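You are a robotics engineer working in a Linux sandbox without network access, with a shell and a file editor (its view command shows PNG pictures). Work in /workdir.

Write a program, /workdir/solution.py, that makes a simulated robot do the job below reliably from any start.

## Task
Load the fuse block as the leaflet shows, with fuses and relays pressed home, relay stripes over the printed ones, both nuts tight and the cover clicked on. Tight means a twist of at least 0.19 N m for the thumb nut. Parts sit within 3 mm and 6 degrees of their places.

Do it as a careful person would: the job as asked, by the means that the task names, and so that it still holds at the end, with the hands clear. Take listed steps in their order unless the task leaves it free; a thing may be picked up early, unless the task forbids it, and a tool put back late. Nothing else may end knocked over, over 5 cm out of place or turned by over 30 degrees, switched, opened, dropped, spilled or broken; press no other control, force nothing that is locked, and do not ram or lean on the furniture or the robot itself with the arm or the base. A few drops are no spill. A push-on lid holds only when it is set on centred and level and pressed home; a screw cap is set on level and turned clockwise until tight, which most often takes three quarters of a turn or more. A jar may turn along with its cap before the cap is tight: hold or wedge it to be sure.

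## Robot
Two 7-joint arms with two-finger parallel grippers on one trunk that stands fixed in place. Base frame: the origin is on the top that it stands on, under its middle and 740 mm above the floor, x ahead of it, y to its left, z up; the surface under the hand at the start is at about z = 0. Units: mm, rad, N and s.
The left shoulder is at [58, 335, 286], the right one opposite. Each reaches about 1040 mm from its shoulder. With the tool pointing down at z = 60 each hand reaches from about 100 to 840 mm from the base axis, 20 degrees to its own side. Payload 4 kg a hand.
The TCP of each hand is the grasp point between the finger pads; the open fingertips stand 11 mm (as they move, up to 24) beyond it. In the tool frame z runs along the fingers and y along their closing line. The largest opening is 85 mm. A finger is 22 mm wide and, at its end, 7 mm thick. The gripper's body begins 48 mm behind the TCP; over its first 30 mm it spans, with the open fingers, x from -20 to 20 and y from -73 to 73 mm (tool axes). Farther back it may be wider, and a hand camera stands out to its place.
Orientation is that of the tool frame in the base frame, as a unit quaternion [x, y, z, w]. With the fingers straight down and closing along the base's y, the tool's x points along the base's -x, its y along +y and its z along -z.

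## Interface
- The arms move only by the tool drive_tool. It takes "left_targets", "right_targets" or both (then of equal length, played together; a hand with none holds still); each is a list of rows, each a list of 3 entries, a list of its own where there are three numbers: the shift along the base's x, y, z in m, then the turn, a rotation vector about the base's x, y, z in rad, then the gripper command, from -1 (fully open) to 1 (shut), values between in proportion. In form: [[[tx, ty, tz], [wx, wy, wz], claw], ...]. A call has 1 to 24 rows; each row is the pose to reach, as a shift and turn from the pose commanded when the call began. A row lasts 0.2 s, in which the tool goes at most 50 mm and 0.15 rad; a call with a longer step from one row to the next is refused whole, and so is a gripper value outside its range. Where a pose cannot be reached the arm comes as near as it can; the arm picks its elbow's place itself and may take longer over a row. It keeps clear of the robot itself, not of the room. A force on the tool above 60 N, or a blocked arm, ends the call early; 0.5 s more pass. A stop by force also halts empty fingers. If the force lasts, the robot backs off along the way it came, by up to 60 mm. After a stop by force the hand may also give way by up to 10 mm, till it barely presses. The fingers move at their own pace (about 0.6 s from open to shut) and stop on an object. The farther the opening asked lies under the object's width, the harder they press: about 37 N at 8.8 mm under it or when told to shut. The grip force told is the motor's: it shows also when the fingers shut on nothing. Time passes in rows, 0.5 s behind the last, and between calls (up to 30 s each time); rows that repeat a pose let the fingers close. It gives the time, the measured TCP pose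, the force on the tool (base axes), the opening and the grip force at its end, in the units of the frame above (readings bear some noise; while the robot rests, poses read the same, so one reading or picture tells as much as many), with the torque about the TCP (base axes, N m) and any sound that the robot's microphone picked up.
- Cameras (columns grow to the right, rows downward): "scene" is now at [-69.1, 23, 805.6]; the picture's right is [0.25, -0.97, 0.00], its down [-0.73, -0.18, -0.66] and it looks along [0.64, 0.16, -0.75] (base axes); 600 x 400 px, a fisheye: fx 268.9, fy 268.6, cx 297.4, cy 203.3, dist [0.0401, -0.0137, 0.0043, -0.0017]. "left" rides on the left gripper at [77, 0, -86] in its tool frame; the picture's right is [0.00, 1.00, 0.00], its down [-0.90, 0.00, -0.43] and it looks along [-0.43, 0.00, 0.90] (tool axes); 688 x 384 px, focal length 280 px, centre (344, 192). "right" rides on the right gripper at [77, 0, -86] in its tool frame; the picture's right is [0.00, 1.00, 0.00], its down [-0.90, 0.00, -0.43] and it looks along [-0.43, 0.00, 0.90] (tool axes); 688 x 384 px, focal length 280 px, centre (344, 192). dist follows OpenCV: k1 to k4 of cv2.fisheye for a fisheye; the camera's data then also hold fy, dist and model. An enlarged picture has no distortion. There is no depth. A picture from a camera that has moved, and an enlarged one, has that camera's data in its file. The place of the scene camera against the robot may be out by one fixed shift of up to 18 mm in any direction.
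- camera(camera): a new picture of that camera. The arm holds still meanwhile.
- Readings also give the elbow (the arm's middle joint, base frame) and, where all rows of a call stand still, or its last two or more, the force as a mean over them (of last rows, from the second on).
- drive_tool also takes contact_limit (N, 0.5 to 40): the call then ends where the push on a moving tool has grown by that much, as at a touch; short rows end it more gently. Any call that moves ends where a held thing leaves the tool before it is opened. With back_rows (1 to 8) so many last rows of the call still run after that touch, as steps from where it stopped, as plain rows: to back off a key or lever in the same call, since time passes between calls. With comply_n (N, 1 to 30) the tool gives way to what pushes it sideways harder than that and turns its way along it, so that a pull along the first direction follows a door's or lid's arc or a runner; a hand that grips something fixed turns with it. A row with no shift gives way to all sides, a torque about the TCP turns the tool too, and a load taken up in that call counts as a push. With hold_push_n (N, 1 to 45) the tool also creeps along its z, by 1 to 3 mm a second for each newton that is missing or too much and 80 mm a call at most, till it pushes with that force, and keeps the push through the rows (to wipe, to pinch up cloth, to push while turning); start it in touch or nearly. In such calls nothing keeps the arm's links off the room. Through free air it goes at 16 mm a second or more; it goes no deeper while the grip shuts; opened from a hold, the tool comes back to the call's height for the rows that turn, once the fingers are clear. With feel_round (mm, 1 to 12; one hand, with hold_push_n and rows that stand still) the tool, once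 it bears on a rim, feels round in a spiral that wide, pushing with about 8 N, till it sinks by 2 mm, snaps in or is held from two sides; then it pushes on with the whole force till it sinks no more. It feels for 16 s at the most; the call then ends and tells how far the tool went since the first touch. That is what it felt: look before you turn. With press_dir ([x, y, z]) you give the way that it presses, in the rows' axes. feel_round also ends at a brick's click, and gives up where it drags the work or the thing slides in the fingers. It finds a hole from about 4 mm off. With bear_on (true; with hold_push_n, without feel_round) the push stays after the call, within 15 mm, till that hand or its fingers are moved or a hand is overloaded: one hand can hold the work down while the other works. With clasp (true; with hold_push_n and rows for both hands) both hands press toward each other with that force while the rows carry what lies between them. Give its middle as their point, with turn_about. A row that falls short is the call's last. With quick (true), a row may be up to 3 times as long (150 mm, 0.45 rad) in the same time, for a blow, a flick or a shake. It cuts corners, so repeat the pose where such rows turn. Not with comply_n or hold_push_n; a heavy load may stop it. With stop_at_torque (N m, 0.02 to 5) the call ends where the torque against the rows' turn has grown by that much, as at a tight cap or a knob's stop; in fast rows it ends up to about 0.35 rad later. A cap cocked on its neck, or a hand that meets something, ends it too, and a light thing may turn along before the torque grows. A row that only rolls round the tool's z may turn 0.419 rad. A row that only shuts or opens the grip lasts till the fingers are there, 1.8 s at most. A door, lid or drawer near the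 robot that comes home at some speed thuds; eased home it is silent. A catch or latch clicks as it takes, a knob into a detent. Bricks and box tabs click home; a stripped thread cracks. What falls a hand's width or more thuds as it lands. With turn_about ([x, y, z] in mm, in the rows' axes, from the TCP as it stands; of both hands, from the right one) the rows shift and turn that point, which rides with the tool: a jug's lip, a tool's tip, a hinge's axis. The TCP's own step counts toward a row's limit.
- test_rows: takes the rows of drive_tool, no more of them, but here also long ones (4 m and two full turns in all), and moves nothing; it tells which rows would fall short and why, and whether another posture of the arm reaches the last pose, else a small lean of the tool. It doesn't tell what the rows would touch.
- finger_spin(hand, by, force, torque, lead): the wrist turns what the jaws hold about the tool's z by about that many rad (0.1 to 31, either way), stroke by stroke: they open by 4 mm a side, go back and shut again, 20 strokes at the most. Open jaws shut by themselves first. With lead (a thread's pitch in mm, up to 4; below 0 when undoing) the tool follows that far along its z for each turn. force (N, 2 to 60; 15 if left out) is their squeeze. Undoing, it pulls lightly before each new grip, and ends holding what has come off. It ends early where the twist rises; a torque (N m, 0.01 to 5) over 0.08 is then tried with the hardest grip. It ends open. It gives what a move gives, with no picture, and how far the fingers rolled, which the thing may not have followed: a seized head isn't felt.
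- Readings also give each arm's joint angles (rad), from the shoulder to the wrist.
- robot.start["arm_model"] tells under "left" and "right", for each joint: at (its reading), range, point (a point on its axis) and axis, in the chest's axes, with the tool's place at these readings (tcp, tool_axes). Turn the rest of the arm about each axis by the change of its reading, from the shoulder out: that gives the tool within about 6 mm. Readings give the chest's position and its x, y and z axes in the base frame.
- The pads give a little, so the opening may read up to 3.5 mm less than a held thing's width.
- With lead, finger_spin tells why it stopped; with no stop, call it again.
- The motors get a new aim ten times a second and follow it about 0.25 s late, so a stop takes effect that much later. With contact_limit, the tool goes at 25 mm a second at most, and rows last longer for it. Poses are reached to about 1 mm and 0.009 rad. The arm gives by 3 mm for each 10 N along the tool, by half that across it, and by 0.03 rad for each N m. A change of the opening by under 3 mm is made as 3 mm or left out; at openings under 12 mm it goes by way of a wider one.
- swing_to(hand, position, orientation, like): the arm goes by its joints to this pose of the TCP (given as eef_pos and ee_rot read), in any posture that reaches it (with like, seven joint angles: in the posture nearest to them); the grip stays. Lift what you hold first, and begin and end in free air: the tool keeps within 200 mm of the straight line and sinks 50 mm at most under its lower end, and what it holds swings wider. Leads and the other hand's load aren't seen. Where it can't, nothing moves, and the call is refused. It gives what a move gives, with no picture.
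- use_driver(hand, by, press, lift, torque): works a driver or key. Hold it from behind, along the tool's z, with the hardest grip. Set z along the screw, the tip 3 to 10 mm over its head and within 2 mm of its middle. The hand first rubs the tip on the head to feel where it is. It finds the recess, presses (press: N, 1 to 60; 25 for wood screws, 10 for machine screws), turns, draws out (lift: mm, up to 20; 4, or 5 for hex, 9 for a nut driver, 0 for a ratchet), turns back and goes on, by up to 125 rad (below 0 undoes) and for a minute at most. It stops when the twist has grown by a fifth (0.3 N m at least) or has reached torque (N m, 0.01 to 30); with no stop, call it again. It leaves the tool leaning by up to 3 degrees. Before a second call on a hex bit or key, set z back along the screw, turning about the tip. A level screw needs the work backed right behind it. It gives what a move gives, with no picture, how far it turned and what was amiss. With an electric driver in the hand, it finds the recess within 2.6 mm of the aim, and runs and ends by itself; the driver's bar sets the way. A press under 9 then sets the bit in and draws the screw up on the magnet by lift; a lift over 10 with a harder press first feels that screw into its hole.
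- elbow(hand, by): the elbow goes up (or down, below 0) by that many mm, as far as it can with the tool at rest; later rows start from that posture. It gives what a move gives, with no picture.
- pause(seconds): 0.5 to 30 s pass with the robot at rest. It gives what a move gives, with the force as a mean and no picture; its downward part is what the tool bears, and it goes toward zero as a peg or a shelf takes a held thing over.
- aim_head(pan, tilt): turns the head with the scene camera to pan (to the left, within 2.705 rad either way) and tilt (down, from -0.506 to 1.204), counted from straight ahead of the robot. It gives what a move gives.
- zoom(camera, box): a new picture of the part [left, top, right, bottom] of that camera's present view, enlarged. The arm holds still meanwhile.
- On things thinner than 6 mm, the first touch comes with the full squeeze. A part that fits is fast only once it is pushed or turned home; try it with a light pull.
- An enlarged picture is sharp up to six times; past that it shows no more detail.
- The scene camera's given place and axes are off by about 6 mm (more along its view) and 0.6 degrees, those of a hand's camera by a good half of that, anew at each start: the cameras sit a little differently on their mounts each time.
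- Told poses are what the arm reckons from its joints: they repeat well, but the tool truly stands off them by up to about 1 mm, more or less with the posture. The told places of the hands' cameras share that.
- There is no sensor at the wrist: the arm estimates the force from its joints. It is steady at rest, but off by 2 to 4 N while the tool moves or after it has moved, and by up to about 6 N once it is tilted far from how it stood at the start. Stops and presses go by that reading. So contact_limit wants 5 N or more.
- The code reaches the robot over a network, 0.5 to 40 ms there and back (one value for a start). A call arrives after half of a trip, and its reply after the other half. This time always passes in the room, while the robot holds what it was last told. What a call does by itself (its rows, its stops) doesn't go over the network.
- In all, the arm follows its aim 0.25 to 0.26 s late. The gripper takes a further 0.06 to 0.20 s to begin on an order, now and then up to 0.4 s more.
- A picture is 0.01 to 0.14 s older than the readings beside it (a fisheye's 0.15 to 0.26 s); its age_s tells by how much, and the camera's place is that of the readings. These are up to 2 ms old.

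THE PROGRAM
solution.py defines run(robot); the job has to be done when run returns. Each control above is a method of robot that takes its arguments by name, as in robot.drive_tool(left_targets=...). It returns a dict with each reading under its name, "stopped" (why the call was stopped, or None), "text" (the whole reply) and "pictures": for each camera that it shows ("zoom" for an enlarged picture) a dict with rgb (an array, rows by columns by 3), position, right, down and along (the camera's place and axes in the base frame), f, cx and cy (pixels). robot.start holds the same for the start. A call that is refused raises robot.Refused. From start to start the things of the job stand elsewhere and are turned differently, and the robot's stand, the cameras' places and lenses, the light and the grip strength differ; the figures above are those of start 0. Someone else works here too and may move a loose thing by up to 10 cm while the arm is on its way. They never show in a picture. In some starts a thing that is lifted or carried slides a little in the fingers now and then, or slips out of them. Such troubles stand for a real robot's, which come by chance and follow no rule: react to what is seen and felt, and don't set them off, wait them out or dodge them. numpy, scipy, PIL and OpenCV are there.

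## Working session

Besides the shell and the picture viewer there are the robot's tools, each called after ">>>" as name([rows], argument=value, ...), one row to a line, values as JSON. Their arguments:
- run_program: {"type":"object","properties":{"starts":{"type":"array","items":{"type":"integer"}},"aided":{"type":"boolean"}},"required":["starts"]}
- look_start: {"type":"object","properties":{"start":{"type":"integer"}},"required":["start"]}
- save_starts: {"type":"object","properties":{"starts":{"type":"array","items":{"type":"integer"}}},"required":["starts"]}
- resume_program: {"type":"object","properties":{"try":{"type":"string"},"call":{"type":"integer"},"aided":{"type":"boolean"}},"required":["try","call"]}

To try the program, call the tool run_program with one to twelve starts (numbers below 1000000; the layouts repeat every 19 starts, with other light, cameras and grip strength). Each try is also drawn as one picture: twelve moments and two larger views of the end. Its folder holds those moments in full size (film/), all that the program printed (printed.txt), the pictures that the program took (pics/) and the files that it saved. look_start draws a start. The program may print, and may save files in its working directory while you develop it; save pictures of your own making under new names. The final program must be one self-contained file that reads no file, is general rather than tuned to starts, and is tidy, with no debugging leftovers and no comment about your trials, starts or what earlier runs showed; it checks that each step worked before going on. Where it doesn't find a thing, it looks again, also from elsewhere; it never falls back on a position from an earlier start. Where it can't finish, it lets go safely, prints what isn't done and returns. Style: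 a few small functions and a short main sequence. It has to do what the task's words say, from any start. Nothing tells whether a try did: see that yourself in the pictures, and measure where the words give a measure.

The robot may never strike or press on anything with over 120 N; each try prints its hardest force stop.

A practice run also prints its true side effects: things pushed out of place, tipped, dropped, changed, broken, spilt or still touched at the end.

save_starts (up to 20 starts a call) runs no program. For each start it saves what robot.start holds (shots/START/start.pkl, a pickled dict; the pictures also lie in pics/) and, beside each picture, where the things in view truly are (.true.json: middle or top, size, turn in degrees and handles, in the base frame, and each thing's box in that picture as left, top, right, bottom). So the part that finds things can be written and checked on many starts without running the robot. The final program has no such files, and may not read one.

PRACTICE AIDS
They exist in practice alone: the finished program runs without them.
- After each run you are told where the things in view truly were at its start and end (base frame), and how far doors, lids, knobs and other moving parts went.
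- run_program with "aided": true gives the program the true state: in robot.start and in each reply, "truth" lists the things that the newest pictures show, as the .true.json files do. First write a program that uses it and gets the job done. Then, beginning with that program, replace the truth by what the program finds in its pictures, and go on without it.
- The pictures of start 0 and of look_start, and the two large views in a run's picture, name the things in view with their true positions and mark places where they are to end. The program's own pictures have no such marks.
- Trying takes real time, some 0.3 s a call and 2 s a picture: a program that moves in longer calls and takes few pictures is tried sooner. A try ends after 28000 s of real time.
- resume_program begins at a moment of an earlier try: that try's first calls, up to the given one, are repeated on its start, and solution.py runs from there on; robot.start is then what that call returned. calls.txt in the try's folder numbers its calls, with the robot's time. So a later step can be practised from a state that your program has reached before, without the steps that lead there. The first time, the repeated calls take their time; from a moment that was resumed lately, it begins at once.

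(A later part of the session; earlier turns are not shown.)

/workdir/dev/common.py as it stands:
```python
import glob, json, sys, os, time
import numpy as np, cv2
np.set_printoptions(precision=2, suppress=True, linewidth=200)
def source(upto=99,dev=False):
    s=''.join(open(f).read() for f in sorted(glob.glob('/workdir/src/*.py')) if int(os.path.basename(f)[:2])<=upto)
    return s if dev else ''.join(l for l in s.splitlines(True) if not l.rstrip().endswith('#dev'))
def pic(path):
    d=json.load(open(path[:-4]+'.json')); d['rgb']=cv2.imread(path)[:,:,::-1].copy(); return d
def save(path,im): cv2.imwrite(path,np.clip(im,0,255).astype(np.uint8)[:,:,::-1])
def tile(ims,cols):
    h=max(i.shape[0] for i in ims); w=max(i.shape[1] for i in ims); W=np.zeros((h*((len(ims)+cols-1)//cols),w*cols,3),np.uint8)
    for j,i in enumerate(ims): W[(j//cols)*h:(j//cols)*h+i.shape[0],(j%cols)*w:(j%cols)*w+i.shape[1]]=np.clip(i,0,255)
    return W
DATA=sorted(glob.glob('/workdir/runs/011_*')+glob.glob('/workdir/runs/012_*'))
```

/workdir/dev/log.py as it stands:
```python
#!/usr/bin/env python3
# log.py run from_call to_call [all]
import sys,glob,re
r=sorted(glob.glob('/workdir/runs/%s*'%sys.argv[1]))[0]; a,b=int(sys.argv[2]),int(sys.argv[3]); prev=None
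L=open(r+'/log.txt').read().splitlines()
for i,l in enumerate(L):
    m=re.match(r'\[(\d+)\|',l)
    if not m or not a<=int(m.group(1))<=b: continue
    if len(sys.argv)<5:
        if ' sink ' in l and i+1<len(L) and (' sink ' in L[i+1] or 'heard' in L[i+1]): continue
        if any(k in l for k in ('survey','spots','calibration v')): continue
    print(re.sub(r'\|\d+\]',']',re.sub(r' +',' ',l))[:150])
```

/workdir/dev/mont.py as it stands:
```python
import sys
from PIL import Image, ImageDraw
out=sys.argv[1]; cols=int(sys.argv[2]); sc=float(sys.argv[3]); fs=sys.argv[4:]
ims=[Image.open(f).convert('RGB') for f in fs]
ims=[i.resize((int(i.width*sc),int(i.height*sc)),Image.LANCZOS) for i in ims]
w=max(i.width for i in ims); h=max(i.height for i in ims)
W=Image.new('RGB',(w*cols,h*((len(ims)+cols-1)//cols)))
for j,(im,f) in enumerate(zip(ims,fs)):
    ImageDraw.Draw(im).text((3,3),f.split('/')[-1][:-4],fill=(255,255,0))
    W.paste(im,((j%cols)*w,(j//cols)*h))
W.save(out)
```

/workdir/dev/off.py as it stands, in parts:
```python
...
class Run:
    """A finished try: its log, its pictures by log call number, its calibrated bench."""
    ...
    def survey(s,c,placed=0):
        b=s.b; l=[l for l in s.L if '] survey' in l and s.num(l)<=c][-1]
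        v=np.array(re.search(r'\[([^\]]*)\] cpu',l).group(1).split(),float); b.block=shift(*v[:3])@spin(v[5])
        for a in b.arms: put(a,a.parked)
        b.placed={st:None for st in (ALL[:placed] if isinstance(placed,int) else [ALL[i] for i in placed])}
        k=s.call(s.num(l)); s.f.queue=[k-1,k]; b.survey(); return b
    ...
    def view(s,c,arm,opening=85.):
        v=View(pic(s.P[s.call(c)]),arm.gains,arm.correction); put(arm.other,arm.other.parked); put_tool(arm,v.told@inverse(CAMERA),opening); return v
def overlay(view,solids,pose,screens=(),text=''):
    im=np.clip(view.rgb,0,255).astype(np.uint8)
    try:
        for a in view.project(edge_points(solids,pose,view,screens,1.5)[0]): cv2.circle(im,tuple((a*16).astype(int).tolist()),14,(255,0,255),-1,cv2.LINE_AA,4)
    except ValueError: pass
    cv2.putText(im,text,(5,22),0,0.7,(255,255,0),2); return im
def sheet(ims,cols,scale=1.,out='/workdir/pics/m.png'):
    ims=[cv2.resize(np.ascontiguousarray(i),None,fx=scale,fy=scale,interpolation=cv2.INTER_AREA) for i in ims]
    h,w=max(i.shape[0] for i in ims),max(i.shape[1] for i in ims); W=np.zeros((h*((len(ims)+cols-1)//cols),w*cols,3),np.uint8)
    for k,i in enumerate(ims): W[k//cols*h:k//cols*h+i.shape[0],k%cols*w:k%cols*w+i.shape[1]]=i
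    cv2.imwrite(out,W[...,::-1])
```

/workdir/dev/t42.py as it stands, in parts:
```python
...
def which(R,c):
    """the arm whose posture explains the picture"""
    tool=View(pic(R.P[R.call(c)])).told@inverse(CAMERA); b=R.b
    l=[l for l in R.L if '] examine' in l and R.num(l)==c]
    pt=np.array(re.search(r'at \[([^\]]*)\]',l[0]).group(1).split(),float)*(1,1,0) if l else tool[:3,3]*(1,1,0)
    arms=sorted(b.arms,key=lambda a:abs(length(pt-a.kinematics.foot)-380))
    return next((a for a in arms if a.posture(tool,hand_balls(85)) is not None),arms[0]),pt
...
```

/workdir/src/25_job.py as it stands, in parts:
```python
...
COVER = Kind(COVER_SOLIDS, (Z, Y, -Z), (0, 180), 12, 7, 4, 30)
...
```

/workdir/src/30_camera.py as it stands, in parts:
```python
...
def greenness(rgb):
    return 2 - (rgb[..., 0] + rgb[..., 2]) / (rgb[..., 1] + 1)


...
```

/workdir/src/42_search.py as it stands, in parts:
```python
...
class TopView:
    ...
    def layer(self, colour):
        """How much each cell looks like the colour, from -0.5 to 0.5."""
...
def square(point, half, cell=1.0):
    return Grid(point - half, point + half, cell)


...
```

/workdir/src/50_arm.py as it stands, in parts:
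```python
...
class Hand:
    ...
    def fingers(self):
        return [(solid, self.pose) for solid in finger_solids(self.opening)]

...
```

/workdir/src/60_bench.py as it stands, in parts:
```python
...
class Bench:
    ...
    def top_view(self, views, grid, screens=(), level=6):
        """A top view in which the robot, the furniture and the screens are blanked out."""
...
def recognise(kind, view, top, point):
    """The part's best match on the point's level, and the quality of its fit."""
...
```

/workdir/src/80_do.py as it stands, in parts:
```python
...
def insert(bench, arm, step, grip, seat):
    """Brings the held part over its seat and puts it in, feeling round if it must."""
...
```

>>> run_program(starts=[80,83,85,76])

```text
start 80: the program ran to its end; ended at 992 s after 423 calls; force stops 0; side effects: relay rack was pushed out of place; picture: runs/052_start80/film.png
truly, at the start (base frame, mm): fuse block middle [306.0, -58.0, 23.0], turned -88.0 degrees; main fuse link middle [292.0, -355.0, 8.0], turned -54.0 degrees; yellow fuse middle [136.0, 271.0, 5.0], turned 78.0 degrees; red fuse middle [235.0, 237.0, 5.0], turned 47.0 degrees; green fuse middle [139.0, 108.0, 5.0], turned -146.0 degrees; blue fuse middle [58.0, 118.0, 5.0], turned -43.0 degrees; yellow fuse middle [489.0, 264.0, 5.0], turned 87.0 degrees; orange fuse middle [320.0, 265.0, 5.0], turned 63.0 degrees; green fuse middle [201.0, -42.0, 5.0], turned 140.0 degrees; red fuse middle [110.0, -50.0, 5.0], turned 51.0 degrees; blue fuse middle [383.0, 293.0, 5.0], turned 54.0 degrees; relay middle [361.0, -410.0, 14.0], turned -56.0 degrees; relay middle [449.0, -419.0, 14.0], turned 10.0 degrees; relay middle [209.0, -360.0, 14.0], turned -135.0 degrees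; thumb nut middle [204.0, -95.0, 7.0], turned 4.0 degrees; thumb nut middle [139.0, -186.0, 7.0], turned 21.0 degrees
truly, at the end (base frame, mm): fuse block middle [313.0, -29.0, 23.0], turned -93.0 degrees; main fuse link middle [297.0, -243.0, 7.0], turned -61.0 degrees; fuse puller middle [142.0, -139.0, 19.0], turned -48.0 degrees; yellow fuse middle [136.0, 271.0, 5.0], turned 78.0 degrees; red fuse middle [235.0, 237.0, 5.0], turned 47.0 degrees; green fuse middle [139.0, 108.0, 5.0], turned -146.0 degrees; blue fuse middle [58.0, 118.0, 5.0], turned -43.0 degrees; yellow fuse middle [489.0, 264.0, 5.0], turned 87.0 degrees; orange fuse middle [320.0, 265.0, 5.0], turned 63.0 degrees; green fuse middle [201.0, -42.0, 5.0], turned 140.0 degrees; red fuse middle [110.0, -50.0, 5.0], turned 51.0 degrees; blue fuse middle [383.0, 293.0, 5.0], turned 54.0 degrees; relay middle [361.0, -410.0, 14.0], turned -56.0 degrees; relay middle [449.0, -419.0, 14.0], turned 10.0 degrees; relay middle [168.0, -203.0, 14.0], turned 172.0 degrees; thumb nut middle [204.0, -95.0, 7.0], turned 4.0 degrees
DROPPED roll -75
DROPPED roll 75
DROPPED roll 75
DROPPED roll -75
the fingers came down on something
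the fingers missed the part
the fingers missed the part
DROPPED roll 75
SEATED

start 83: the program ran to its end; ended at 1517 s after 497 calls; force stops 0; side effects: none; picture: runs/052_start83/film.png
truly, at the start (base frame, mm): fuse block middle [333.0, -46.0, 23.0], turned -91.0 degrees; main fuse link middle [444.0, -365.0, 8.0], turned 98.0 degrees; fuse puller middle [483.0, -215.0, 19.0], turned -6.0 degrees; yellow fuse middle [119.0, 218.0, 5.0], turned 106.0 degrees; red fuse middle [157.0, 20.0, 5.0], turned 49.0 degrees; green fuse middle [163.0, 78.0, 5.0], turned -138.0 degrees; blue fuse middle [188.0, 290.0, 5.0], turned -57.0 degrees; yellow fuse middle [372.0, 340.0, 5.0], turned 83.0 degrees; orange fuse middle [223.0, -28.0, 5.0], turned 9.0 degrees; green fuse middle [442.0, 80.0, 5.0], turned 88.0 degrees; red fuse middle [236.0, 86.0, 5.0], turned 133.0 degrees; blue fuse middle [396.0, 270.0, 5.0], turned 85.0 degrees; relay middle [348.0, -374.0, 14.0], turned 175.0 degrees; relay middle [244.0, -361.0, 14.0], turned 21.0 degrees; relay middle [293.0, -333.0, 14.0], turned -161.0 degrees; thumb nut middle [171.0, -125.0, 7.0], turned -160.0 degrees
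truly, at the end (base frame, mm): fuse block middle [333.0, -46.0, 23.0], turned -91.0 degrees; main fuse link middle [444.0, -365.0, 8.0], turned 98.0 degrees; fuse puller middle [483.0, -215.0, 19.0], turned -6.0 degrees; yellow fuse middle [119.0, 218.0, 5.0], turned 106.0 degrees; red fuse middle [157.0, 20.0, 5.0], turned 49.0 degrees; green fuse middle [163.0, 78.0, 5.0], turned -138.0 degrees; blue fuse middle [188.0, 290.0, 5.0], turned -57.0 degrees; yellow fuse middle [372.0, 340.0, 5.0], turned 83.0 degrees; orange fuse middle [223.0, -28.0, 5.0], turned 9.0 degrees; green fuse middle [442.0, 88.0, 5.0], turned 90.0 degrees; red fuse middle [236.0, 86.0, 5.0], turned 133.0 degrees; blue fuse middle [396.0, 270.0, 5.0], turned 85.0 degrees; relay middle [348.0, -374.0, 14.0], turned 175.0 degrees; relay middle [244.0, -361.0, 14.0], turned 21.0 degrees; relay middle [293.0, -333.0, 14.0], turned -161.0 degrees; thumb nut middle [171.0, -125.0, 7.0], turned -160.0 degrees
the part is no longer there
DROPPED roll -75
DROPPED roll 75
DROPPED roll 75
DROPPED roll -75
the part is not in sight

start 85: the program ran to its end; ended at 442 s after 217 calls; force stops 0; side effects: none; picture: runs/052_start85/film.png
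truly, at the start (base frame, mm): fuse block middle [378.0, -208.0, 23.0], turned 89.0 degrees; main fuse link middle [175.0, -374.0, 8.0], turned 136.0 degrees; fuse puller middle [146.0, -262.0, 19.0], turned 99.0 degrees; yellow fuse middle [341.0, 163.0, 5.0], turned -95.0 degrees; red fuse middle [541.0, 147.0, 5.0], turned 17.0 degrees; green fuse middle [470.0, 131.0, 5.0], turned -29.0 degrees; blue fuse middle [192.0, 58.0, 5.0], turned -19.0 degrees; yellow fuse middle [492.0, -231.0, 5.0], turned -151.0 degrees; orange fuse middle [481.0, -69.0, 5.0], turned -57.0 degrees; green fuse middle [83.0, 98.0, 5.0], turned -104.0 degrees; red fuse middle [474.0, 24.0, 5.0], turned -91.0 degrees; blue fuse middle [374.0, -56.0, 5.0], turned -82.0 degrees; relay middle [445.0, -459.0, 14.0], turned -131.0 degrees; relay middle [244.0, -411.0, 14.0], turned 131.0 degrees; relay middle [374.0, -414.0, 14.0], turned 149.0 degrees; thumb nut middle [253.0, -473.0, 7.0], turned 74.0 degrees
truly, at the end (base frame, mm): fuse block middle [378.0, -208.0, 23.0], turned 89.0 degrees; main fuse link middle [175.0, -374.0, 8.0], turned 136.0 degrees; fuse puller middle [146.0, -262.0, 19.0], turned 99.0 degrees; yellow fuse middle [341.0, 163.0, 5.0], turned -95.0 degrees; red fuse middle [541.0, 147.0, 5.0], turned 17.0 degrees; green fuse middle [470.0, 131.0, 5.0], turned -29.0 degrees; blue fuse middle [192.0, 58.0, 5.0], turned -19.0 degrees; yellow fuse middle [492.0, -231.0, 5.0], turned -151.0 degrees; orange fuse middle [481.0, -69.0, 5.0], turned -57.0 degrees; green fuse middle [83.0, 98.0, 5.0], turned -104.0 degrees; red fuse middle [474.0, 24.0, 5.0], turned -91.0 degrees; blue fuse middle [374.0, -56.0, 5.0], turned -82.0 degrees; relay middle [445.0, -459.0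, 14.0], turned -131.0 degrees; relay middle [244.0, -411.0, 14.0], turned 131.0 degrees; relay middle [374.0, -414.0, 14.0], turned 149.0 degrees; thumb nut middle [70.0, -443.0, 7.0], turned 134.0 degrees
out of reach
out of reach
out of reach
DROPPED roll 75
out of reach
SEATED

start 76: the program ran to its end; ended at 777 s after 358 calls; force stops 0; side effects: none; picture: runs/052_start76/film.png
truly, at the start (base frame, mm): fuse block middle [329.0, 52.0, 23.0], turned 91.0 degrees; main fuse link middle [446.0, -267.0, 8.0], turned 30.0 degrees; yellow fuse middle [222.0, -29.0, 5.0], turned 156.0 degrees; red fuse middle [65.0, 109.0, 5.0], turned 162.0 degrees; green fuse middle [186.0, 418.0, 5.0], turned -39.0 degrees; blue fuse middle [389.0, 447.0, 5.0], turned 63.0 degrees; yellow fuse middle [463.0, 266.0, 5.0], turned -34.0 degrees; orange fuse middle [407.0, 65.0, 5.0], turned 13.0 degrees; green fuse middle [438.0, 171.0, 5.0], turned -6.0 degrees; red fuse middle [163.0, 125.0, 5.0], turned -83.0 degrees; blue fuse middle [126.0, 280.0, 5.0], turned 42.0 degrees; relay middle [289.0, -298.0, 14.0], turned -2.0 degrees; relay middle [480.0, -164.0, 14.0], turned -128.0 degrees; relay middle [199.0, 91.0, 14.0], turned -101.0 degrees; thumb nut middle [149.0, -5.0, 7.0], turned 159.0 degrees; thumb nut middle [189.0, 60.0, 7.0], turned -172.0 degrees
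truly, at the end (base frame, mm): fuse block middle [328.0, 51.0, 23.0], turned 91.0 degrees; main fuse link middle [446.0, -267.0, 8.0], turned 30.0 degrees; fuse puller middle [177.0, -112.0, 19.0], turned 72.0 degrees; yellow fuse middle [222.0, -29.0, 5.0], turned 156.0 degrees; red fuse middle [65.0, 109.0, 5.0], turned 162.0 degrees; green fuse middle [186.0, 418.0, 5.0], turned -39.0 degrees; blue fuse middle [389.0, 447.0, 5.0], turned 63.0 degrees; yellow fuse middle [463.0, 266.0, 5.0], turned -34.0 degrees; orange fuse middle [402.0, 52.0, 5.0], turned 1.0 degrees; green fuse middle [438.0, 171.0, 5.0], turned -6.0 degrees; red fuse middle [163.0, 125.0, 5.0], turned -83.0 degrees; blue fuse middle [126.0, 280.0, 5.0], turned 42.0 degrees; relay middle [289.0, -298.0, 14.0], turned -2.0 degrees; relay middle [480.0, -164.0, 14.0], turned -128.0 degrees; relay middle [199.0, 91.0, 14.0], turned -101.0 degrees; thumb nut middle [149.0, -5.0, 7.0], turned 159.0 degrees
DROPPED roll 75
the fingers came down on something
the fingers missed the part
DROPPED roll 75
DROPPED roll -75
the part is not in its seat
DROPPED roll 75
DROPPED roll 75
the part is not in its seat
SEATED
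```

```bash
cd /workdir; for s in 80 76; do echo == $s; grep -v "survey\|find\|spots\|calibr\| step \|block d\|take \[" runs/052_start$s/log.txt | sed 's/  */ /g; s/the commanded pose is now the measured one//; s/|[0-9]*\]/]/' | awk '/examine|located/{if($0!~/q 0\.[5-9]/)next}1' | cut -c1-128; done | head -150
```

```text
== 80
[48] examine d003 q 0.84 at [443.5 -51.6 15. ] up [0. 0. 1.] 4478.9 0.91182727 True
[48] PLAN cover right w 41.0 m 6 z [ 0. -0. -1.] landing None
[52] pick d004 q 0.92 at [443.1 -51.3 15.1] up [0. 0. 1.] 1 [0. 0. 1.]
[62] PRINT DROPPED roll -75
[78] examine d006 q 0.74 at [449.3 -65.4 15. ] up [0. 0. 1.] 4405.82 0.8034979 True
[78] PLAN cover right w 41.0 m 6 z [-0. -0. -1.] landing None
[81] pick d007 q 0.92 at [449.3 -63.2 15. ] up [0. 0. 1.] 1 [ 0. -0. 1.]
[91] PRINT DROPPED roll 75
[107] examine d009 q 0.74 at [461.9 -41.3 15. ] up [0. 0. 1.] 4405.47 0.80553544 True
[107] PLAN cover right w 41.0 m 6 z [ 0. -0. -1.] landing None
[110] pick d010 q 0.94 at [461.7 -38.8 15. ] up [0. 0. 1.] 1 [ 0. -0. 1.]
[116] swing refused
[130] PRINT DROPPED roll 75
[146] examine d012 q 0.72 at [438.9 -45.9 15. ] up [0. 0. 1.] 4298.18 0.73761976 True
[146] PLAN cover right w 41.0 m 6 z [-0. -0. -1.] landing None
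[149] pick d013 q 0.9 at [439.2 -46.4 15.4] up [0. 0. 1.] 1 [-0. -0. 1.]
[159] PRINT DROPPED roll -75
[175] examine d015 q 0.89 at [389.4 -61.4 15.3] up [-0. -0. -1.] 1478.35 0.27095398 True
[175] PLAN cover right w 41.0 m 6 z [ 0.03 -0.7 -0.71] landing (array([ 530., -410., 30.]), array([-0., -0., -1.]))
[178] pick d016 q 0.95 at [389.5 -60.4 15.1] up [-0. -0. -1.] 1 [-0. -0.01 -1. ]
[180] call right drive_tool stopped in row 9 (right hand): CONTACT
[180] PRINT the fingers came down on something
[193] examine d018 q 0.81 at [389.8 -61.8 15.4] up [-0. -0. -1.] 1495.74 0.30454516 True
[193] PLAN cover right w 0 m 0 z [ 0. -0. -1.] landing (array([446., -41., 30.]), array([-0., -0., -1.]))
[198] pick d019 q 0.53 at [390.1 -60.9 14.3] up [-0. -0. -1.] 2 [-0.03 -0. -1. ]
[201] PRINT the fingers missed the part
[214] examine d021 q 0.81 at [389.8 -61.8 15.4] up [-0. -0. -1.] 3280.09 0.6679894 True
[214] PLAN cover right w 0 m 0 z [ 0. -0. -1.] landing (array([450., -62., 30.]), array([-0., -0., -1.]))
[217] pick d022 q 0.98 at [389.7 -61.6 15.2] up [-0. -0. -1.] 1 [ 0. 0.01 -1. ]
[220] PRINT the fingers missed the part
[264] examine d030 q 0.92 at [ 184.9 -367.7 15.1] up [0. 0. 1.] 2320.07 0.4665151 True
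[264] PLAN cover left w 0 m 0 z [-0.3 -0.17 -0.94] landing (array([ 195., -309., 0.]), array([0., 0., 1.]))
[273] pick d031 q 0.75 at [ 184.6 -367.8 15.5] up [0. 0. 1.] 1 [0. 0. 1.]
[276] drag [ 182.8 -370. 56.8] [ 0.1 3.4 10.6]
[277] dragged [ 192.7 -314.3 56.9] [-1.3 -4.5 9.7]
[289] examine d033 q 0.89 at [ 194.6 -313. 15.1] up [0. 0. 1.] 2078.14 0.41828853 True
[289] PLAN cover left w 0 m 0 z [-0.34 -0. -0.94] landing (array([ 184., -254., 0.]), array([0., 0., 1.]))
[297] pick d034 q 0.6 at [ 193.7 -311.6 15.3] up [0. 0. 1.] 1 [-0. -0. 1.]
[300] drag [ 191.6 -312.3 56.8] [-0.5 2.6 9.2]
[301] dragged [ 180.7 -252.1 42.9] [-1.6 -1. -0.1]
[312] examine d036 q 0.9 at [ 193.7 -302.1 15.1] up [0. 0. 1.] 2106.05 0.42337844 True
[312] PLAN cover left w 0 m 0 z [-0. 0. -1.] landing (array([ 204., -243., 0.]), array([0., 0., 1.]))
[320] pick d037 q 0.76 at [ 190.6 -302.7 15.3] up [0. 0. 1.] 1 [ 0. -0. 1.]
[323] drag [ 190.5 -303.9 54.4] [-1.3 4. 10.9]
[324] dragged [ 199. -250.7 54.7] [-2.3 -6.3 10.3]
[335] examine d039 q 0.73 at [ 188. -257.6 15. ] up [0. 0. 1.] 2397.81 0.4850041 True
[337] located d040 q 0.69 at [ 198.1 -253.7 15. ] up [0. 0. 1.] 2324.84 0.46745583 -0.68 1 [ 0.01 -0.01 1. ]
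[337] PLAN cover left w 0 m 0 z [ 0. -0. -1.] landing (array([ 188., -195., -0.]), array([0., 0., 1.]))
[345] pick d041 q 0.7 at [ 195.2 -254.3 15.1] up [0. 0. 1.] 1 [ 0.01 -0.01 1. ]
[348] drag [ 196. -255.5 54.6] [-1. 3. 10.3]
[349] dragged [ 186.2 -202.6 54.5] [-0.2 -6.4 10.2]
[361] examine d043 q 0.6 at [ 184.6 -203.7 15. ] up [0. 0. 1.] 2523.05 0.5065034 True
[363] located d044 q 0.58 at [ 184.4 -204.3 15.6] up [0. 0. 1.] 2530.89 0.49315873 -1.49 1 [ 0.01 -0.05 1. ]
[363] PLAN cover left w 41.0 m 6 z [ 0. -0.05 -1. ] landing None
[368] pick d045 q 0.54 at [ 181.6 -203.7 16.8] up [0. 0. 1.] 2 [ 0.01 -0.04 1. ]
[378] PRINT DROPPED roll 75
[394] examine d047 q 0.66 at [440. -63.8 15.1] up [0. 0. 1.] 3186.65 0.5928436 False
[396] located d048 q 0.9 at [437.8 -62.2 25.1] up [0. 0. 1.] 2964.32 0.49555713 -2.71 0.99 [-0.13 -0.05 0.99]
[399] examine d049 q 0.62 at [438.8 -56.5 15.1] up [0. 0. 1.] 3308.25 0.62365735 False
[401] located d050 q 0.9 at [437.9 -62.7 24.5] up [0. 0. 1.] 3029.65 0.5139617 -3.5 1 [-0.13 -0.05 0.99]
[401] PLAN cover right w 41.0 m 6 z [ 0.06 -0.12 -0.99] landing None
[404] pick d051 q 0.84 at [437.9 -62.9 25.7] up [0. 0. 1.] 1 [-0.13 -0.04 0.99]
[410] in hand d053 q 0.89 at [285.3 -15.2 73.4] up [0. 0. 1.] [ 1.6 -2. 0.1 0.2 -0.3 -0. ]
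[413] call right drive_tool stopped in row 13 (right hand): CONTACT
[413] touch 1.99 [0.48 0.18 1.99] [ 0.4 -0.3 1.9]
[415] call right drive_tool heard: snap
[416] pressed 1 [-0.02 -0.22 -0.71] [ 2.8 -0.7 1.2]
[418] PRINT SEATED
== 76
[46] examine d003 q 0.96 at [468.5 30.1 15.1] up [0. 0. 1.] 4431.05 0.9017754 True
[46] PLAN cover left w 41.0 m 6 z [-0. 0. -1.] landing None
[49] pick d004 q 0.95 at [468.6 30.3 15.4] up [0. 0. 1.] 1 [-0. -0. 1.]
[59] PRINT DROPPED roll 75
[77] located d007 q 0.82 at [428.7 25.1 22.6] up [0. 1. 0.] 4909.07 0.81718457 -1.61 1 [0. 0.95 0.3 ]
[77] PLAN cover left w 30.4 m 3 z [-0.3 -0.02 -0.95] landing None
[81] pick d008 q 0.71 at [428. 24.3 23. ] up [0. 1. 0.] 1 [0. 0.95 0.31]
[83] call left drive_tool stopped in row 8 (left hand): CONTACT
[83] PRINT the fingers came down on something
[96] examine d010 q 0.64 at [426. 26.8 15.4] up [-0. -0. -1.] 3796.13 0.7702096 True
[98] located d011 q 0.65 at [426.2 24.5 22.8] up [-0. -0. -1.] 3810.84 0.7302977 3.97 1 [ 0.03 0.03 -1. ]
[98] PLAN cover left w 41.0 m 6 z [ 0.03 0.04 -1. ] landing None
[103] pick d012 q 0.59 at [426.3 23.4 20.2] up [-0. -0. -1.] 2 [ 0.01 0.05 -1. ]
[106] PRINT the fingers missed the part
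[119] examine d014 q 0.6 at [433.1 24.6 20.4] up [0. 1. 0.] 3667.16 0.92348456 True
[121] located d015 q 0.65 at [431.9 26. 13.2] up [0. 1. 0.] 3567.73 0.93320364 -11.55 1 [0.04 1. 0.07]
[124] examine d016 q 0.73 at [433.2 24.4 20.5] up [0. 1. 0.] 5085.63 0.81994575 True
[124] PLAN cover left w 30.4 m 6 z [ 0. -0. -1.] landing (array([ 350., -215., 20.]), array([0., 1., 0.]))
[129] pick d017 q 0.42 at [434.1 22.3 18.8] up [0. 1. 0.] 2 [ 0.02 1. -0.01]
[139] call left drive_tool heard: thud
[139] PRINT DROPPED roll 75
[157] located d020 q 0.8 at [417.3 34. 16.4] up [-0. -0. -1.] 4267.4 0.72095376 -3.87 1 [-0. -0.28 -0.96]
[157] PLAN cover left w 41.0 m 3 z [-0.28 0.02 -0.96] landing None
[160] pick d021 q 0.77 at [416. 31.2 17.4] up [-0. -0. -1.] 1 [-0. -0.27 -0.96]
[172] in hand d022 q 0.65 at [ 528.8 -303.6 220.1] up [1. 0. 0.] [-0. 0.5 -1.4 -0.1 0.1 0.5]
[188] in hand d024 q 0.7 at [359.2 40.9 72.9] up [0. 0. 1.] [ 0.7 0.4 -0.2 0.3 0.5 -0.2]
[196] PRINT DROPPED roll -75
[209] seated d027 q 0.22 at [359. 39.8 32.5] up [0. 0. 1.] [ 0. -0. -2.7 -0. -0. -0. ]
[209] PRINT the part is not in its seat
[223] examine d029 q 0.86 at [449.9 15.4 20.4] up [0. 1. 0.] 4330.81 0.8479806 True
[223] PLAN cover left w 30.4 m 3 z [ 0. 0. -1.] landing None
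[226] pick d030 q 0.61 at [450.1 15. 20.7] up [0. 1. 0.] 1 [-0. 1. -0.]
[236] PRINT DROPPED roll 75
[252] examine d032 q 0.74 at [441.8 37.7 15.3] up [-0. -0. -1.] 4537.09 0.7727318 True
[252] PLAN cover left w 41.0 m 6 z [-0.02 -0.01 -1. ] landing None
[255] pick d033 q 0.69 at [441.8 37.2 15.5] up [-0. -0. -1.] 1 [-0. 0.03 -1. ]
[266] in hand d034 q 0.56 at [ 351.1 -247.8 220.1] up [-1. -0. -0.] [ 0. 1. 2.4 0. -0. 0.3]
[281] in hand d036 q 0.68 at [359.7 40.5 69.2] up [0. 0. 1.] [-0.1 0.1 -3.6 -0. 0.3 0.2]
[289] PRINT DROPPED roll 75
[302] seated d039 q 0.21 at [358.8 40. 32.5] up [0. 0. 1.] [ 0. -0. -2.8 -0. -0. -0. ]
[302] PRINT the part is not in its seat
[316] examine d041 q 0.75 at [436.8 39.8 20.5] up [0. 1. 0.] 3724.81 0.756415 True
[316] PLAN cover left w 30.4 m 6 z [ 0. 0. -1.] landing None
[319] pick d042 q 0.56 at [436.7 38. 20.7] up [0. 1. 0.] 1 [0. 1. 0.]
[330] in hand d043 q 0.74 at [ 349.8 -242.4 139.8] up [0. 0. 1.] [-0.1 -1.2 0.5 0.1 0.4 0.5]
[344] in hand d045 q 0.69 at [358.6 39.9 70.7] up [0. 0. 1.] [-0.1 0.7 -2.6 0.1 0.2 0.1]
[347] call right drive_tool stopped in row 12 (right hand): CONTACT
[347] touch 1.15 [0.04 0.53 1.15] [-1.8 -0.1 2.1]
[350] call right drive_tool heard: snap
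[351] pressed 1 [ 0.34 0.63 -0.15] [-0.6 0.4 1.8]
[353] PRINT SEATED
```

```bash
cd /workdir && python3 dev/log.py 052_start80 214 265 all | cut -c1-140; b=runs/052_start80; python3 dev/mont.py pics/m.png 3 0.7 $b/d015*.jpg $b/d016*.jpg $b/d022*.jpg $b/d024*.jpg $b/d030*.jpg $b/d043*.jpg; python3 dev/log.py 052_start83 150 260 | cut -c1-130 | tail -22; python3 dev/log.py 052_start85 40 220 | cut -c1-130 | head -30
```

```text
[214] examine d021 q 0.81 at [389.8 -61.8 15.4] up [-0. -0. -1.] 3280.09 0.6679894 True
[214] PLAN cover right w 0 m 0 z [ 0. -0. -1.] landing (array([450., -62., 30.]), array([-0., -0., -1.]))
[217] pick d022 q 0.98 at [389.7 -61.6 15.2] up [-0. -0. -1.] 1 [ 0. 0.01 -1. ]
[220] PRINT the fingers missed the part
[228] find 0.85
[228] survey d023 [306.2 -59.4 0. 0. 0. -88.1] cpu 66.58
[228] spots
[228] spots
[232] spots 5974@250,-441 5146@223,-438 1189@-39,-493
[235] examine d024 q 0.18 at [ 290.9 -395.7 15. ] up [0. 0. 1.] 2585.98 0.5245401 True
[237] located d025 q 0.19 at [ 306.5 -396.8 72.3] up [0. 0. 1.] 3410.27 0.43771967 43.07 0.48 [0.13 0.12 0.98]
[240] examine d026 q 0.06 at [ 271.3 -405.3 15. ] up [0. 0. 1.] 3197.48 0.6459562 True
[242] located d027 q 0.14 at [ 281.7 -408.3 73.8] up [-0. -0. -1.] 4186.04 0.49208152 40.33 0.41 [-0.15 -0.22 -0.96]
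[245] examine d028 q 0.26 at [ -67. -538.3 20.5] up [0. 1. 0.] 28.9 0.006378121 False
[252] spots 795@40,348
[255] examine d029 q 0.1 at [ 73.5 288.8 15. ] up [0. 0. 1.] 12.43 0.002002183 True
[260] spots 320@188,-406
[264] examine d030 q 0.92 at [ 184.9 -367.7 15.1] up [0. 0. 1.] 2320.07 0.4665151 True
[264] PLAN cover left w 0 m 0 z [-0.3 -0.17 -0.94] landing (array([ 195., -309., 0.]), array([0., 0., 1.]))
[167] pick d019 q 0.39 at [475.6 -52.6 10.9] up [0. 0. 1.] 2 [-0. 0.25 0.97]
[170] drag [475.5 -52.2 53.2] [ 0.4 -2.4 9.8]
[171] dragged [422. -31.8 53.4] [ 5.6 -2.9 7.9]
[179] find 0.85
[183] examine d021 q 0.8 at [418.8 -32.8 15. ] up [0. 0. 1.] 3893.93 0.7944354 True
[183] PLAN cover right w 0 m 0 z [-0. 0. -1.] landing (array([475., -53., 0.]), array([0., 0., 1.]))
[188] pick d022 q 0.6 at [417.6 -32.5 14.6] up [0. 0. 1.] 2 [-0.01 0.07 1. ]
[191] drag [420.5 -32.9 53.6] [ 0.3 -2. 9.3]
[192] dragged [477.4 -51.2 53.8] [-0.7 -0.8 11.1]
[201] find 0.85
[205] examine d024 q 0.84 at [474.5 -51.5 15. ] up [0. 0. 1.] 4284.1 0.87446606 False
[207] located d025 q 0.85 at [474.8 -51.5 15.6] up [0. 0. 1.] 4258.91 0.86799705 -0.03 1 [-0. 0.01 1. ]
[207] PLAN cover right w 41.0 m 3 z [ 0.05 0.26 -0.96] landing (array([500., 280., 0.]), array([0., 0., 1.]))
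[211] pick d026 q 0.87 at [474.4 -51.3 15.1] up [0. 0. 1.] 1 [-0. 0.01 1. ]
[221] PRINT DROPPED roll -75
[230] find 0.85
[237] examine d028 q 0.38 at [480.8 -59. 15.4] up [-0. -0. -1.] 916.69 0.16116163 False
[240] examine d029 q 0.37 at [480.8 -56.4 15.4] up [-0. -0. -1.] 916.92 0.16336223 False
[243] examine d030 q 0.55 at [475.1 -60.3 20.8] up [0. 1. 0.] 696.62 0.17539926 False
[246] examine d031 q 0.48 at [475.5 -52.1 20.6] up [0. 1. 0.] 458.03 0.11608535 False
[249] examine d032 q 0.55 at [472.3 -57.7 20.4] up [0. 1. 0.] 921.96 0.14905143 False
[252] examine d033 q 0.61 at [473.1 -57.5 20.3] up [0. 1. 0.] 825.66 0.13495632 False
[42] calibrated [array([ 380.04, -207.85, 0. ]), array([ 378.78, -206.94, 0. ])] [-13.27 -4.97 4.79]
[44] find 0.88
[48] examine d003 q 0.93 at [ 167.1 -137. 15. ] up [0. 0. 1.] 4357.8 0.8815932 True
[48] PLAN cover left w 41.0 m 6 z [-0. -0. -1.] landing None
[51] pick d004 q 0.95 at [ 167.4 -136.5 15.1] up [0. 0. 1.] 1 [ 0. -0. 1.]
[54] PRINT out of reach
[66] find 0.88
[75] examine d006 q 0.82 at [410.7 279.9 15. ] up [0. 0. 1.] 4495.2 0.914625 True
[75] PLAN cover left w 41.0 m 6 z [-0. 0. -1.] landing None
[78] pick d007 q 0.67 at [411.5 279.9 15.3] up [0. 0. 1.] 1 [0. 0. 1.]
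[81] PRINT out of reach
[95] find 0.87
[101] examine d009 q 0.71 at [ 169.2 -111.2 15. ] up [0. 0. 1.] 4042.22 0.8202057 True
[101] PLAN cover left w 41.0 m 6 z [-0. -0.01 -1. ] landing None
[106] pick d010 q 0.61 at [ 169.3 -111.4 15. ] up [0. 0. 1.] 2 [ 0. -0.01 1. ]
[109] PRINT out of reach
[121] find 0.88
[130] examine d012 q 0.8 at [410. 279.6 15. ] up [0. 0. 1.] 4467.14 0.9233632 True
[130] PLAN cover left w 41.0 m 6 z [-0. 0. -1.] landing None
[133] pick d013 q 0.71 at [411.2 279.6 15.2] up [0. 0. 1.] 1 [0. 0. 1.]
[142] PRINT DROPPED roll 75
[151] find 0.87
[159] examine d015 q 0.85 at [ 163.4 -141. 15. ] up [0. 0. 1.] 3199.56 0.51940954 True
[159] PLAN cover left w 41.0 m 6 z [-0. -0. -1.] landing None
[163] pick d016 q 0.92 at [ 163.3 -141.4 15.1] up [0. 0. 1.] 1 [-0. 0. 1.]
[166] PRINT out of reach
[178] find 0.88
[187] examine d018 q 0.71 at [412.2 279. 14.9] up [0. 0. 1.] 4477.37 0.9097026 True
[187] PLAN cover left w 41.0 m 6 z [-0. -0. -1.] landing None
[190] pick d019 q 0.86 at [412.5 279.7 15.1] up [0. 0. 1.] 1 [0. 0. 1.]
```

View /workdir/pics/m.png

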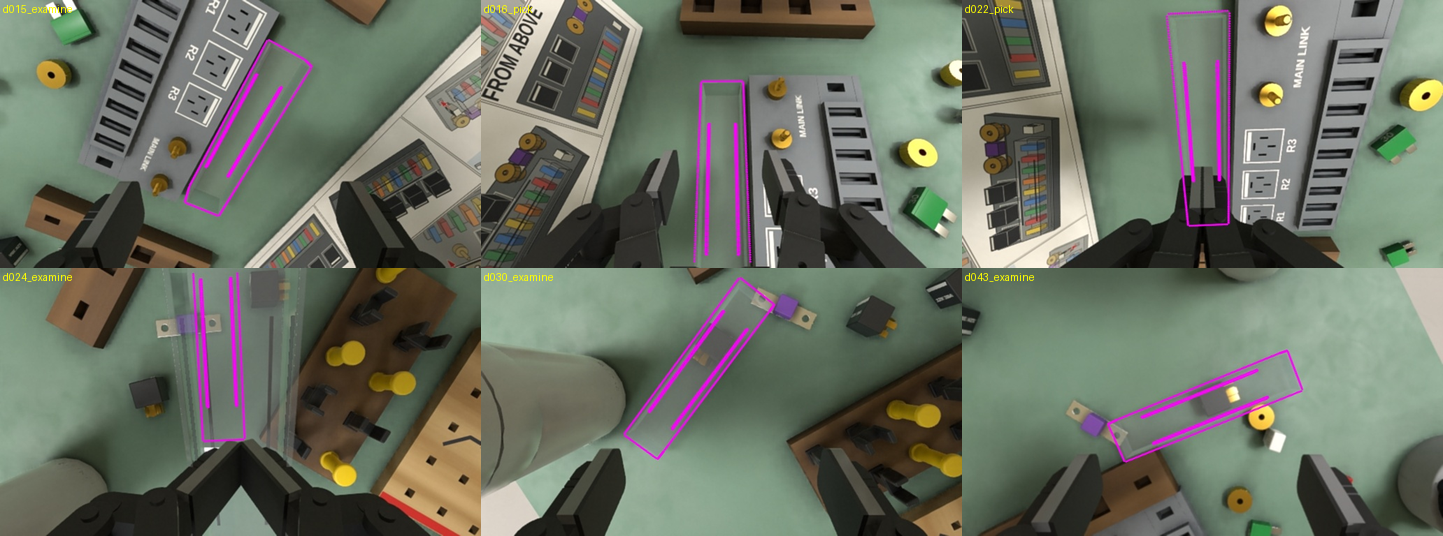

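```bash
cd /workdir && cat > dev/t63.py <<'E'
import sys,time; sys.path.insert(0,'/workdir/dev')
from off import *
import off
from t42 import which
off.note=lambda *a:None
ims=[]; big=[]
for r,cs,pt in (('052_start83',(237,243,249,252),(470,-60,0)),):
    R=Run(r); pt=np.array(pt,float)
    for c in cs:
        b=R.survey(c,0); a,_=which(R,c); v=R.view(c,a)
        top=b.top_view([v],square(pt,130),a.fingers()); rgb=top.rgb
        g=lambda x:np.dstack([np.clip(x,0,255)]*3)
        m,q=recognise(COVER,v,top,pt)
        ims.append(np.vstack([np.hstack([np.clip(rgb*(.5+.5*top.seen[...,None])*1.4,0,255),g((top.layer('clear')+.5)*255)]).astype(np.uint8),cv2.resize(overlay(v,COVER.solids,m.pose,text='%.2f'%q),(520,290))]))
sheet(ims,4,0.75)
E
python3 dev/t63.py
```

```text
(no output)
```

View /workdir/pics/m.png

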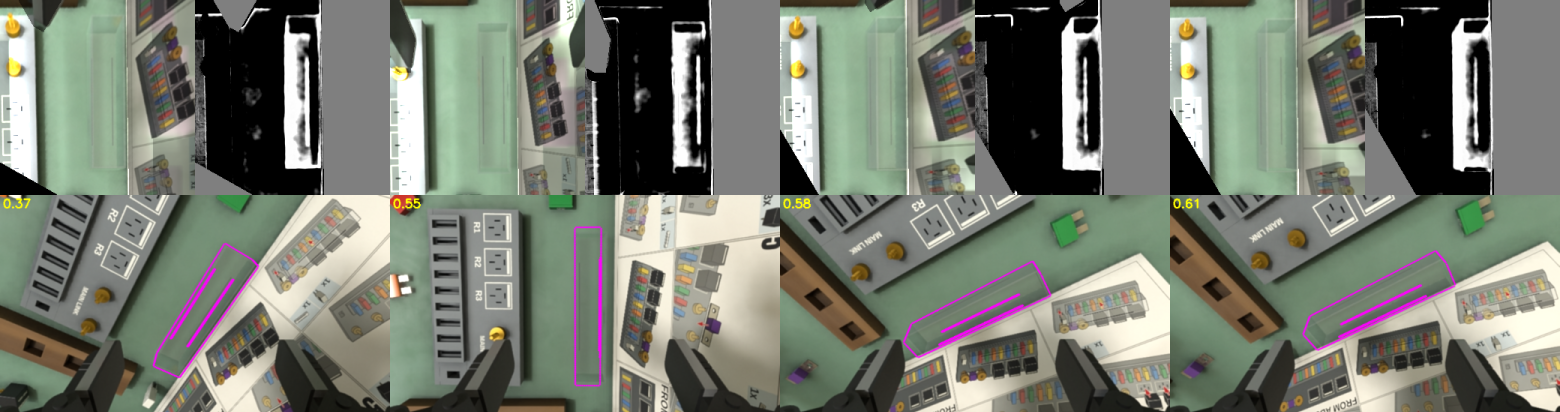

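```bash
cd /workdir && cat > dev/t65.py <<'E'
import sys,time; sys.path.insert(0,'/workdir/dev')
from off import *
import off
from t42 import which
off.note=lambda *a:None
ims=[]
for r,cs in (('052_start83',(237,243,249)),('050_start81',(2027,2045,2184)),('052_start80',(175,214)),('052_start76',(252,))):
    R=Run(r)
    for c in cs:
        b=R.survey(c,0); a,_=which(R,c); v=R.view(c,a); g=cv2.GaussianBlur(greenness(v.rgb),(0,0),1.5)
        ims.append(cv2.applyColorMap(np.clip((g-0.2)/0.25*255,0,255).astype(np.uint8),cv2.COLORMAP_TURBO)[...,::-1])
sheet(ims,3,0.7)
E
python3 dev/t65.py
```

```text
(no output)
```

View /workdir/pics/m.png

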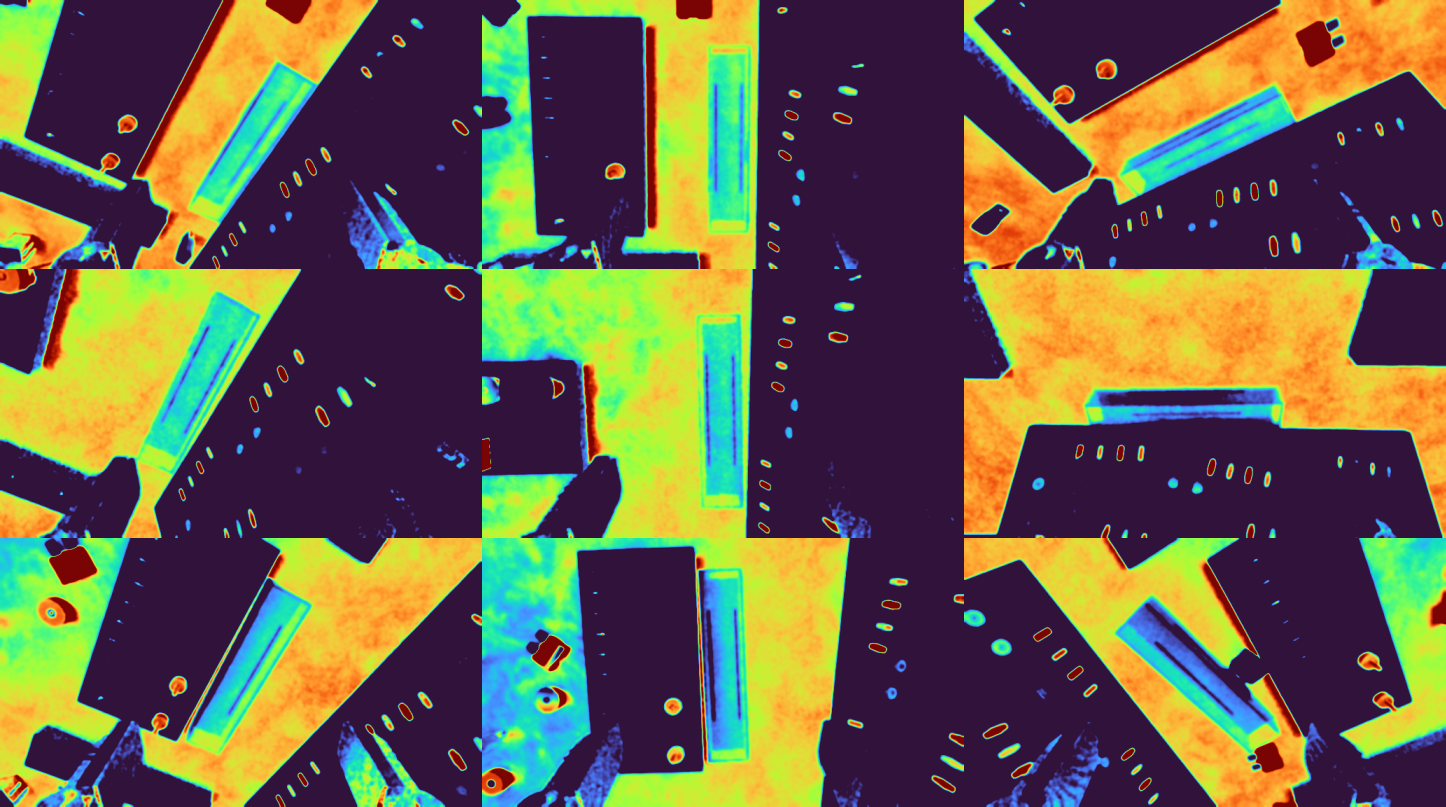

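```bash
cd /workdir && ls src dev runs | head -120 && wc -l src/* && cat dev/mk.sh
```

```text
dev:
_cover.py
_emb.py
_jam.py
_odd.py
_stress.py
base.py
blk.pkl
blk.py
cal.py
col.py
col2.py
collect.py
common.py
cov.pkl
draw.py
e1.py
e2.py
e3.py
e4.py
e5.py
ed.py
fit.py
hooks.py
inhand.py
last.sh
log.py
m.sh
mk.sh
mont.py
off.py
picks.py
plans.py
res.py
res2.py
sight.py
slips.py
src_b033
src_b041
src_before_ctx
strokes.py
t1.py
t10.py
t11.py
t12.py
t13.py
t14.py
t15.py
t16.py
t17.py
t18.py
t19.py
t2.py
t20.py
t21.py
t22.py
t23.py
t24.py
t25.py
t26.py
t27.py
t28.py
t29.py
t3.py
t30.py
t31.py
t32.py
t33.py
t34.py
t35.py
t36.py
t37.py
t38.py
t39.py
t4.py
t40.py
t41.py
t42.py
t43.py
t44.py
t45.py
t46.py
t47.py
t48.py
t49.py
t5.py
t50.py
t51.py
t52.py
t53.py
t6.py
t60.py
t61.py
t62.py
t63.py
t64.py
t65.py
t7.py
t8.py
t9.py
touch.py
touch2.py
x1.py
x2.py
x3.py
x4.py
x5.py
x6.py
x7.py
xb.py
y1.py
y2.py
y3.py
y4.py
y5.py
y6.py
y7.py

runs:
002_start1
  101 src/10_geometry.py
   80 src/20_shapes.py
   47 src/25_job.py
  104 src/30_camera.py
  103 src/40_fit.py
  127 src/42_search.py
  345 src/50_arm.py
  297 src/60_bench.py
  233 src/70_plan.py
  345 src/80_do.py
   69 src/90_main.py
 1851 total
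#!/bin/bash
# mk.sh final | mk.sh - | mk.sh extra1.py,extra2.py
cd /workdir; python3 - "$@" <<'P'
import sys; sys.path.insert(0,'dev')
from common import source
a=sys.argv[1]
if a=='final': s=source()
else: s=source(dev=True)+open('dev/hooks.py').read()+''.join(open('dev/'+f).read() for f in a.split(',') if f!='-')
open('solution.py','w').write(s.rstrip()+'\n'); compile(s,'solution.py','exec'); print(len(s.splitlines()),'lines')
P
```

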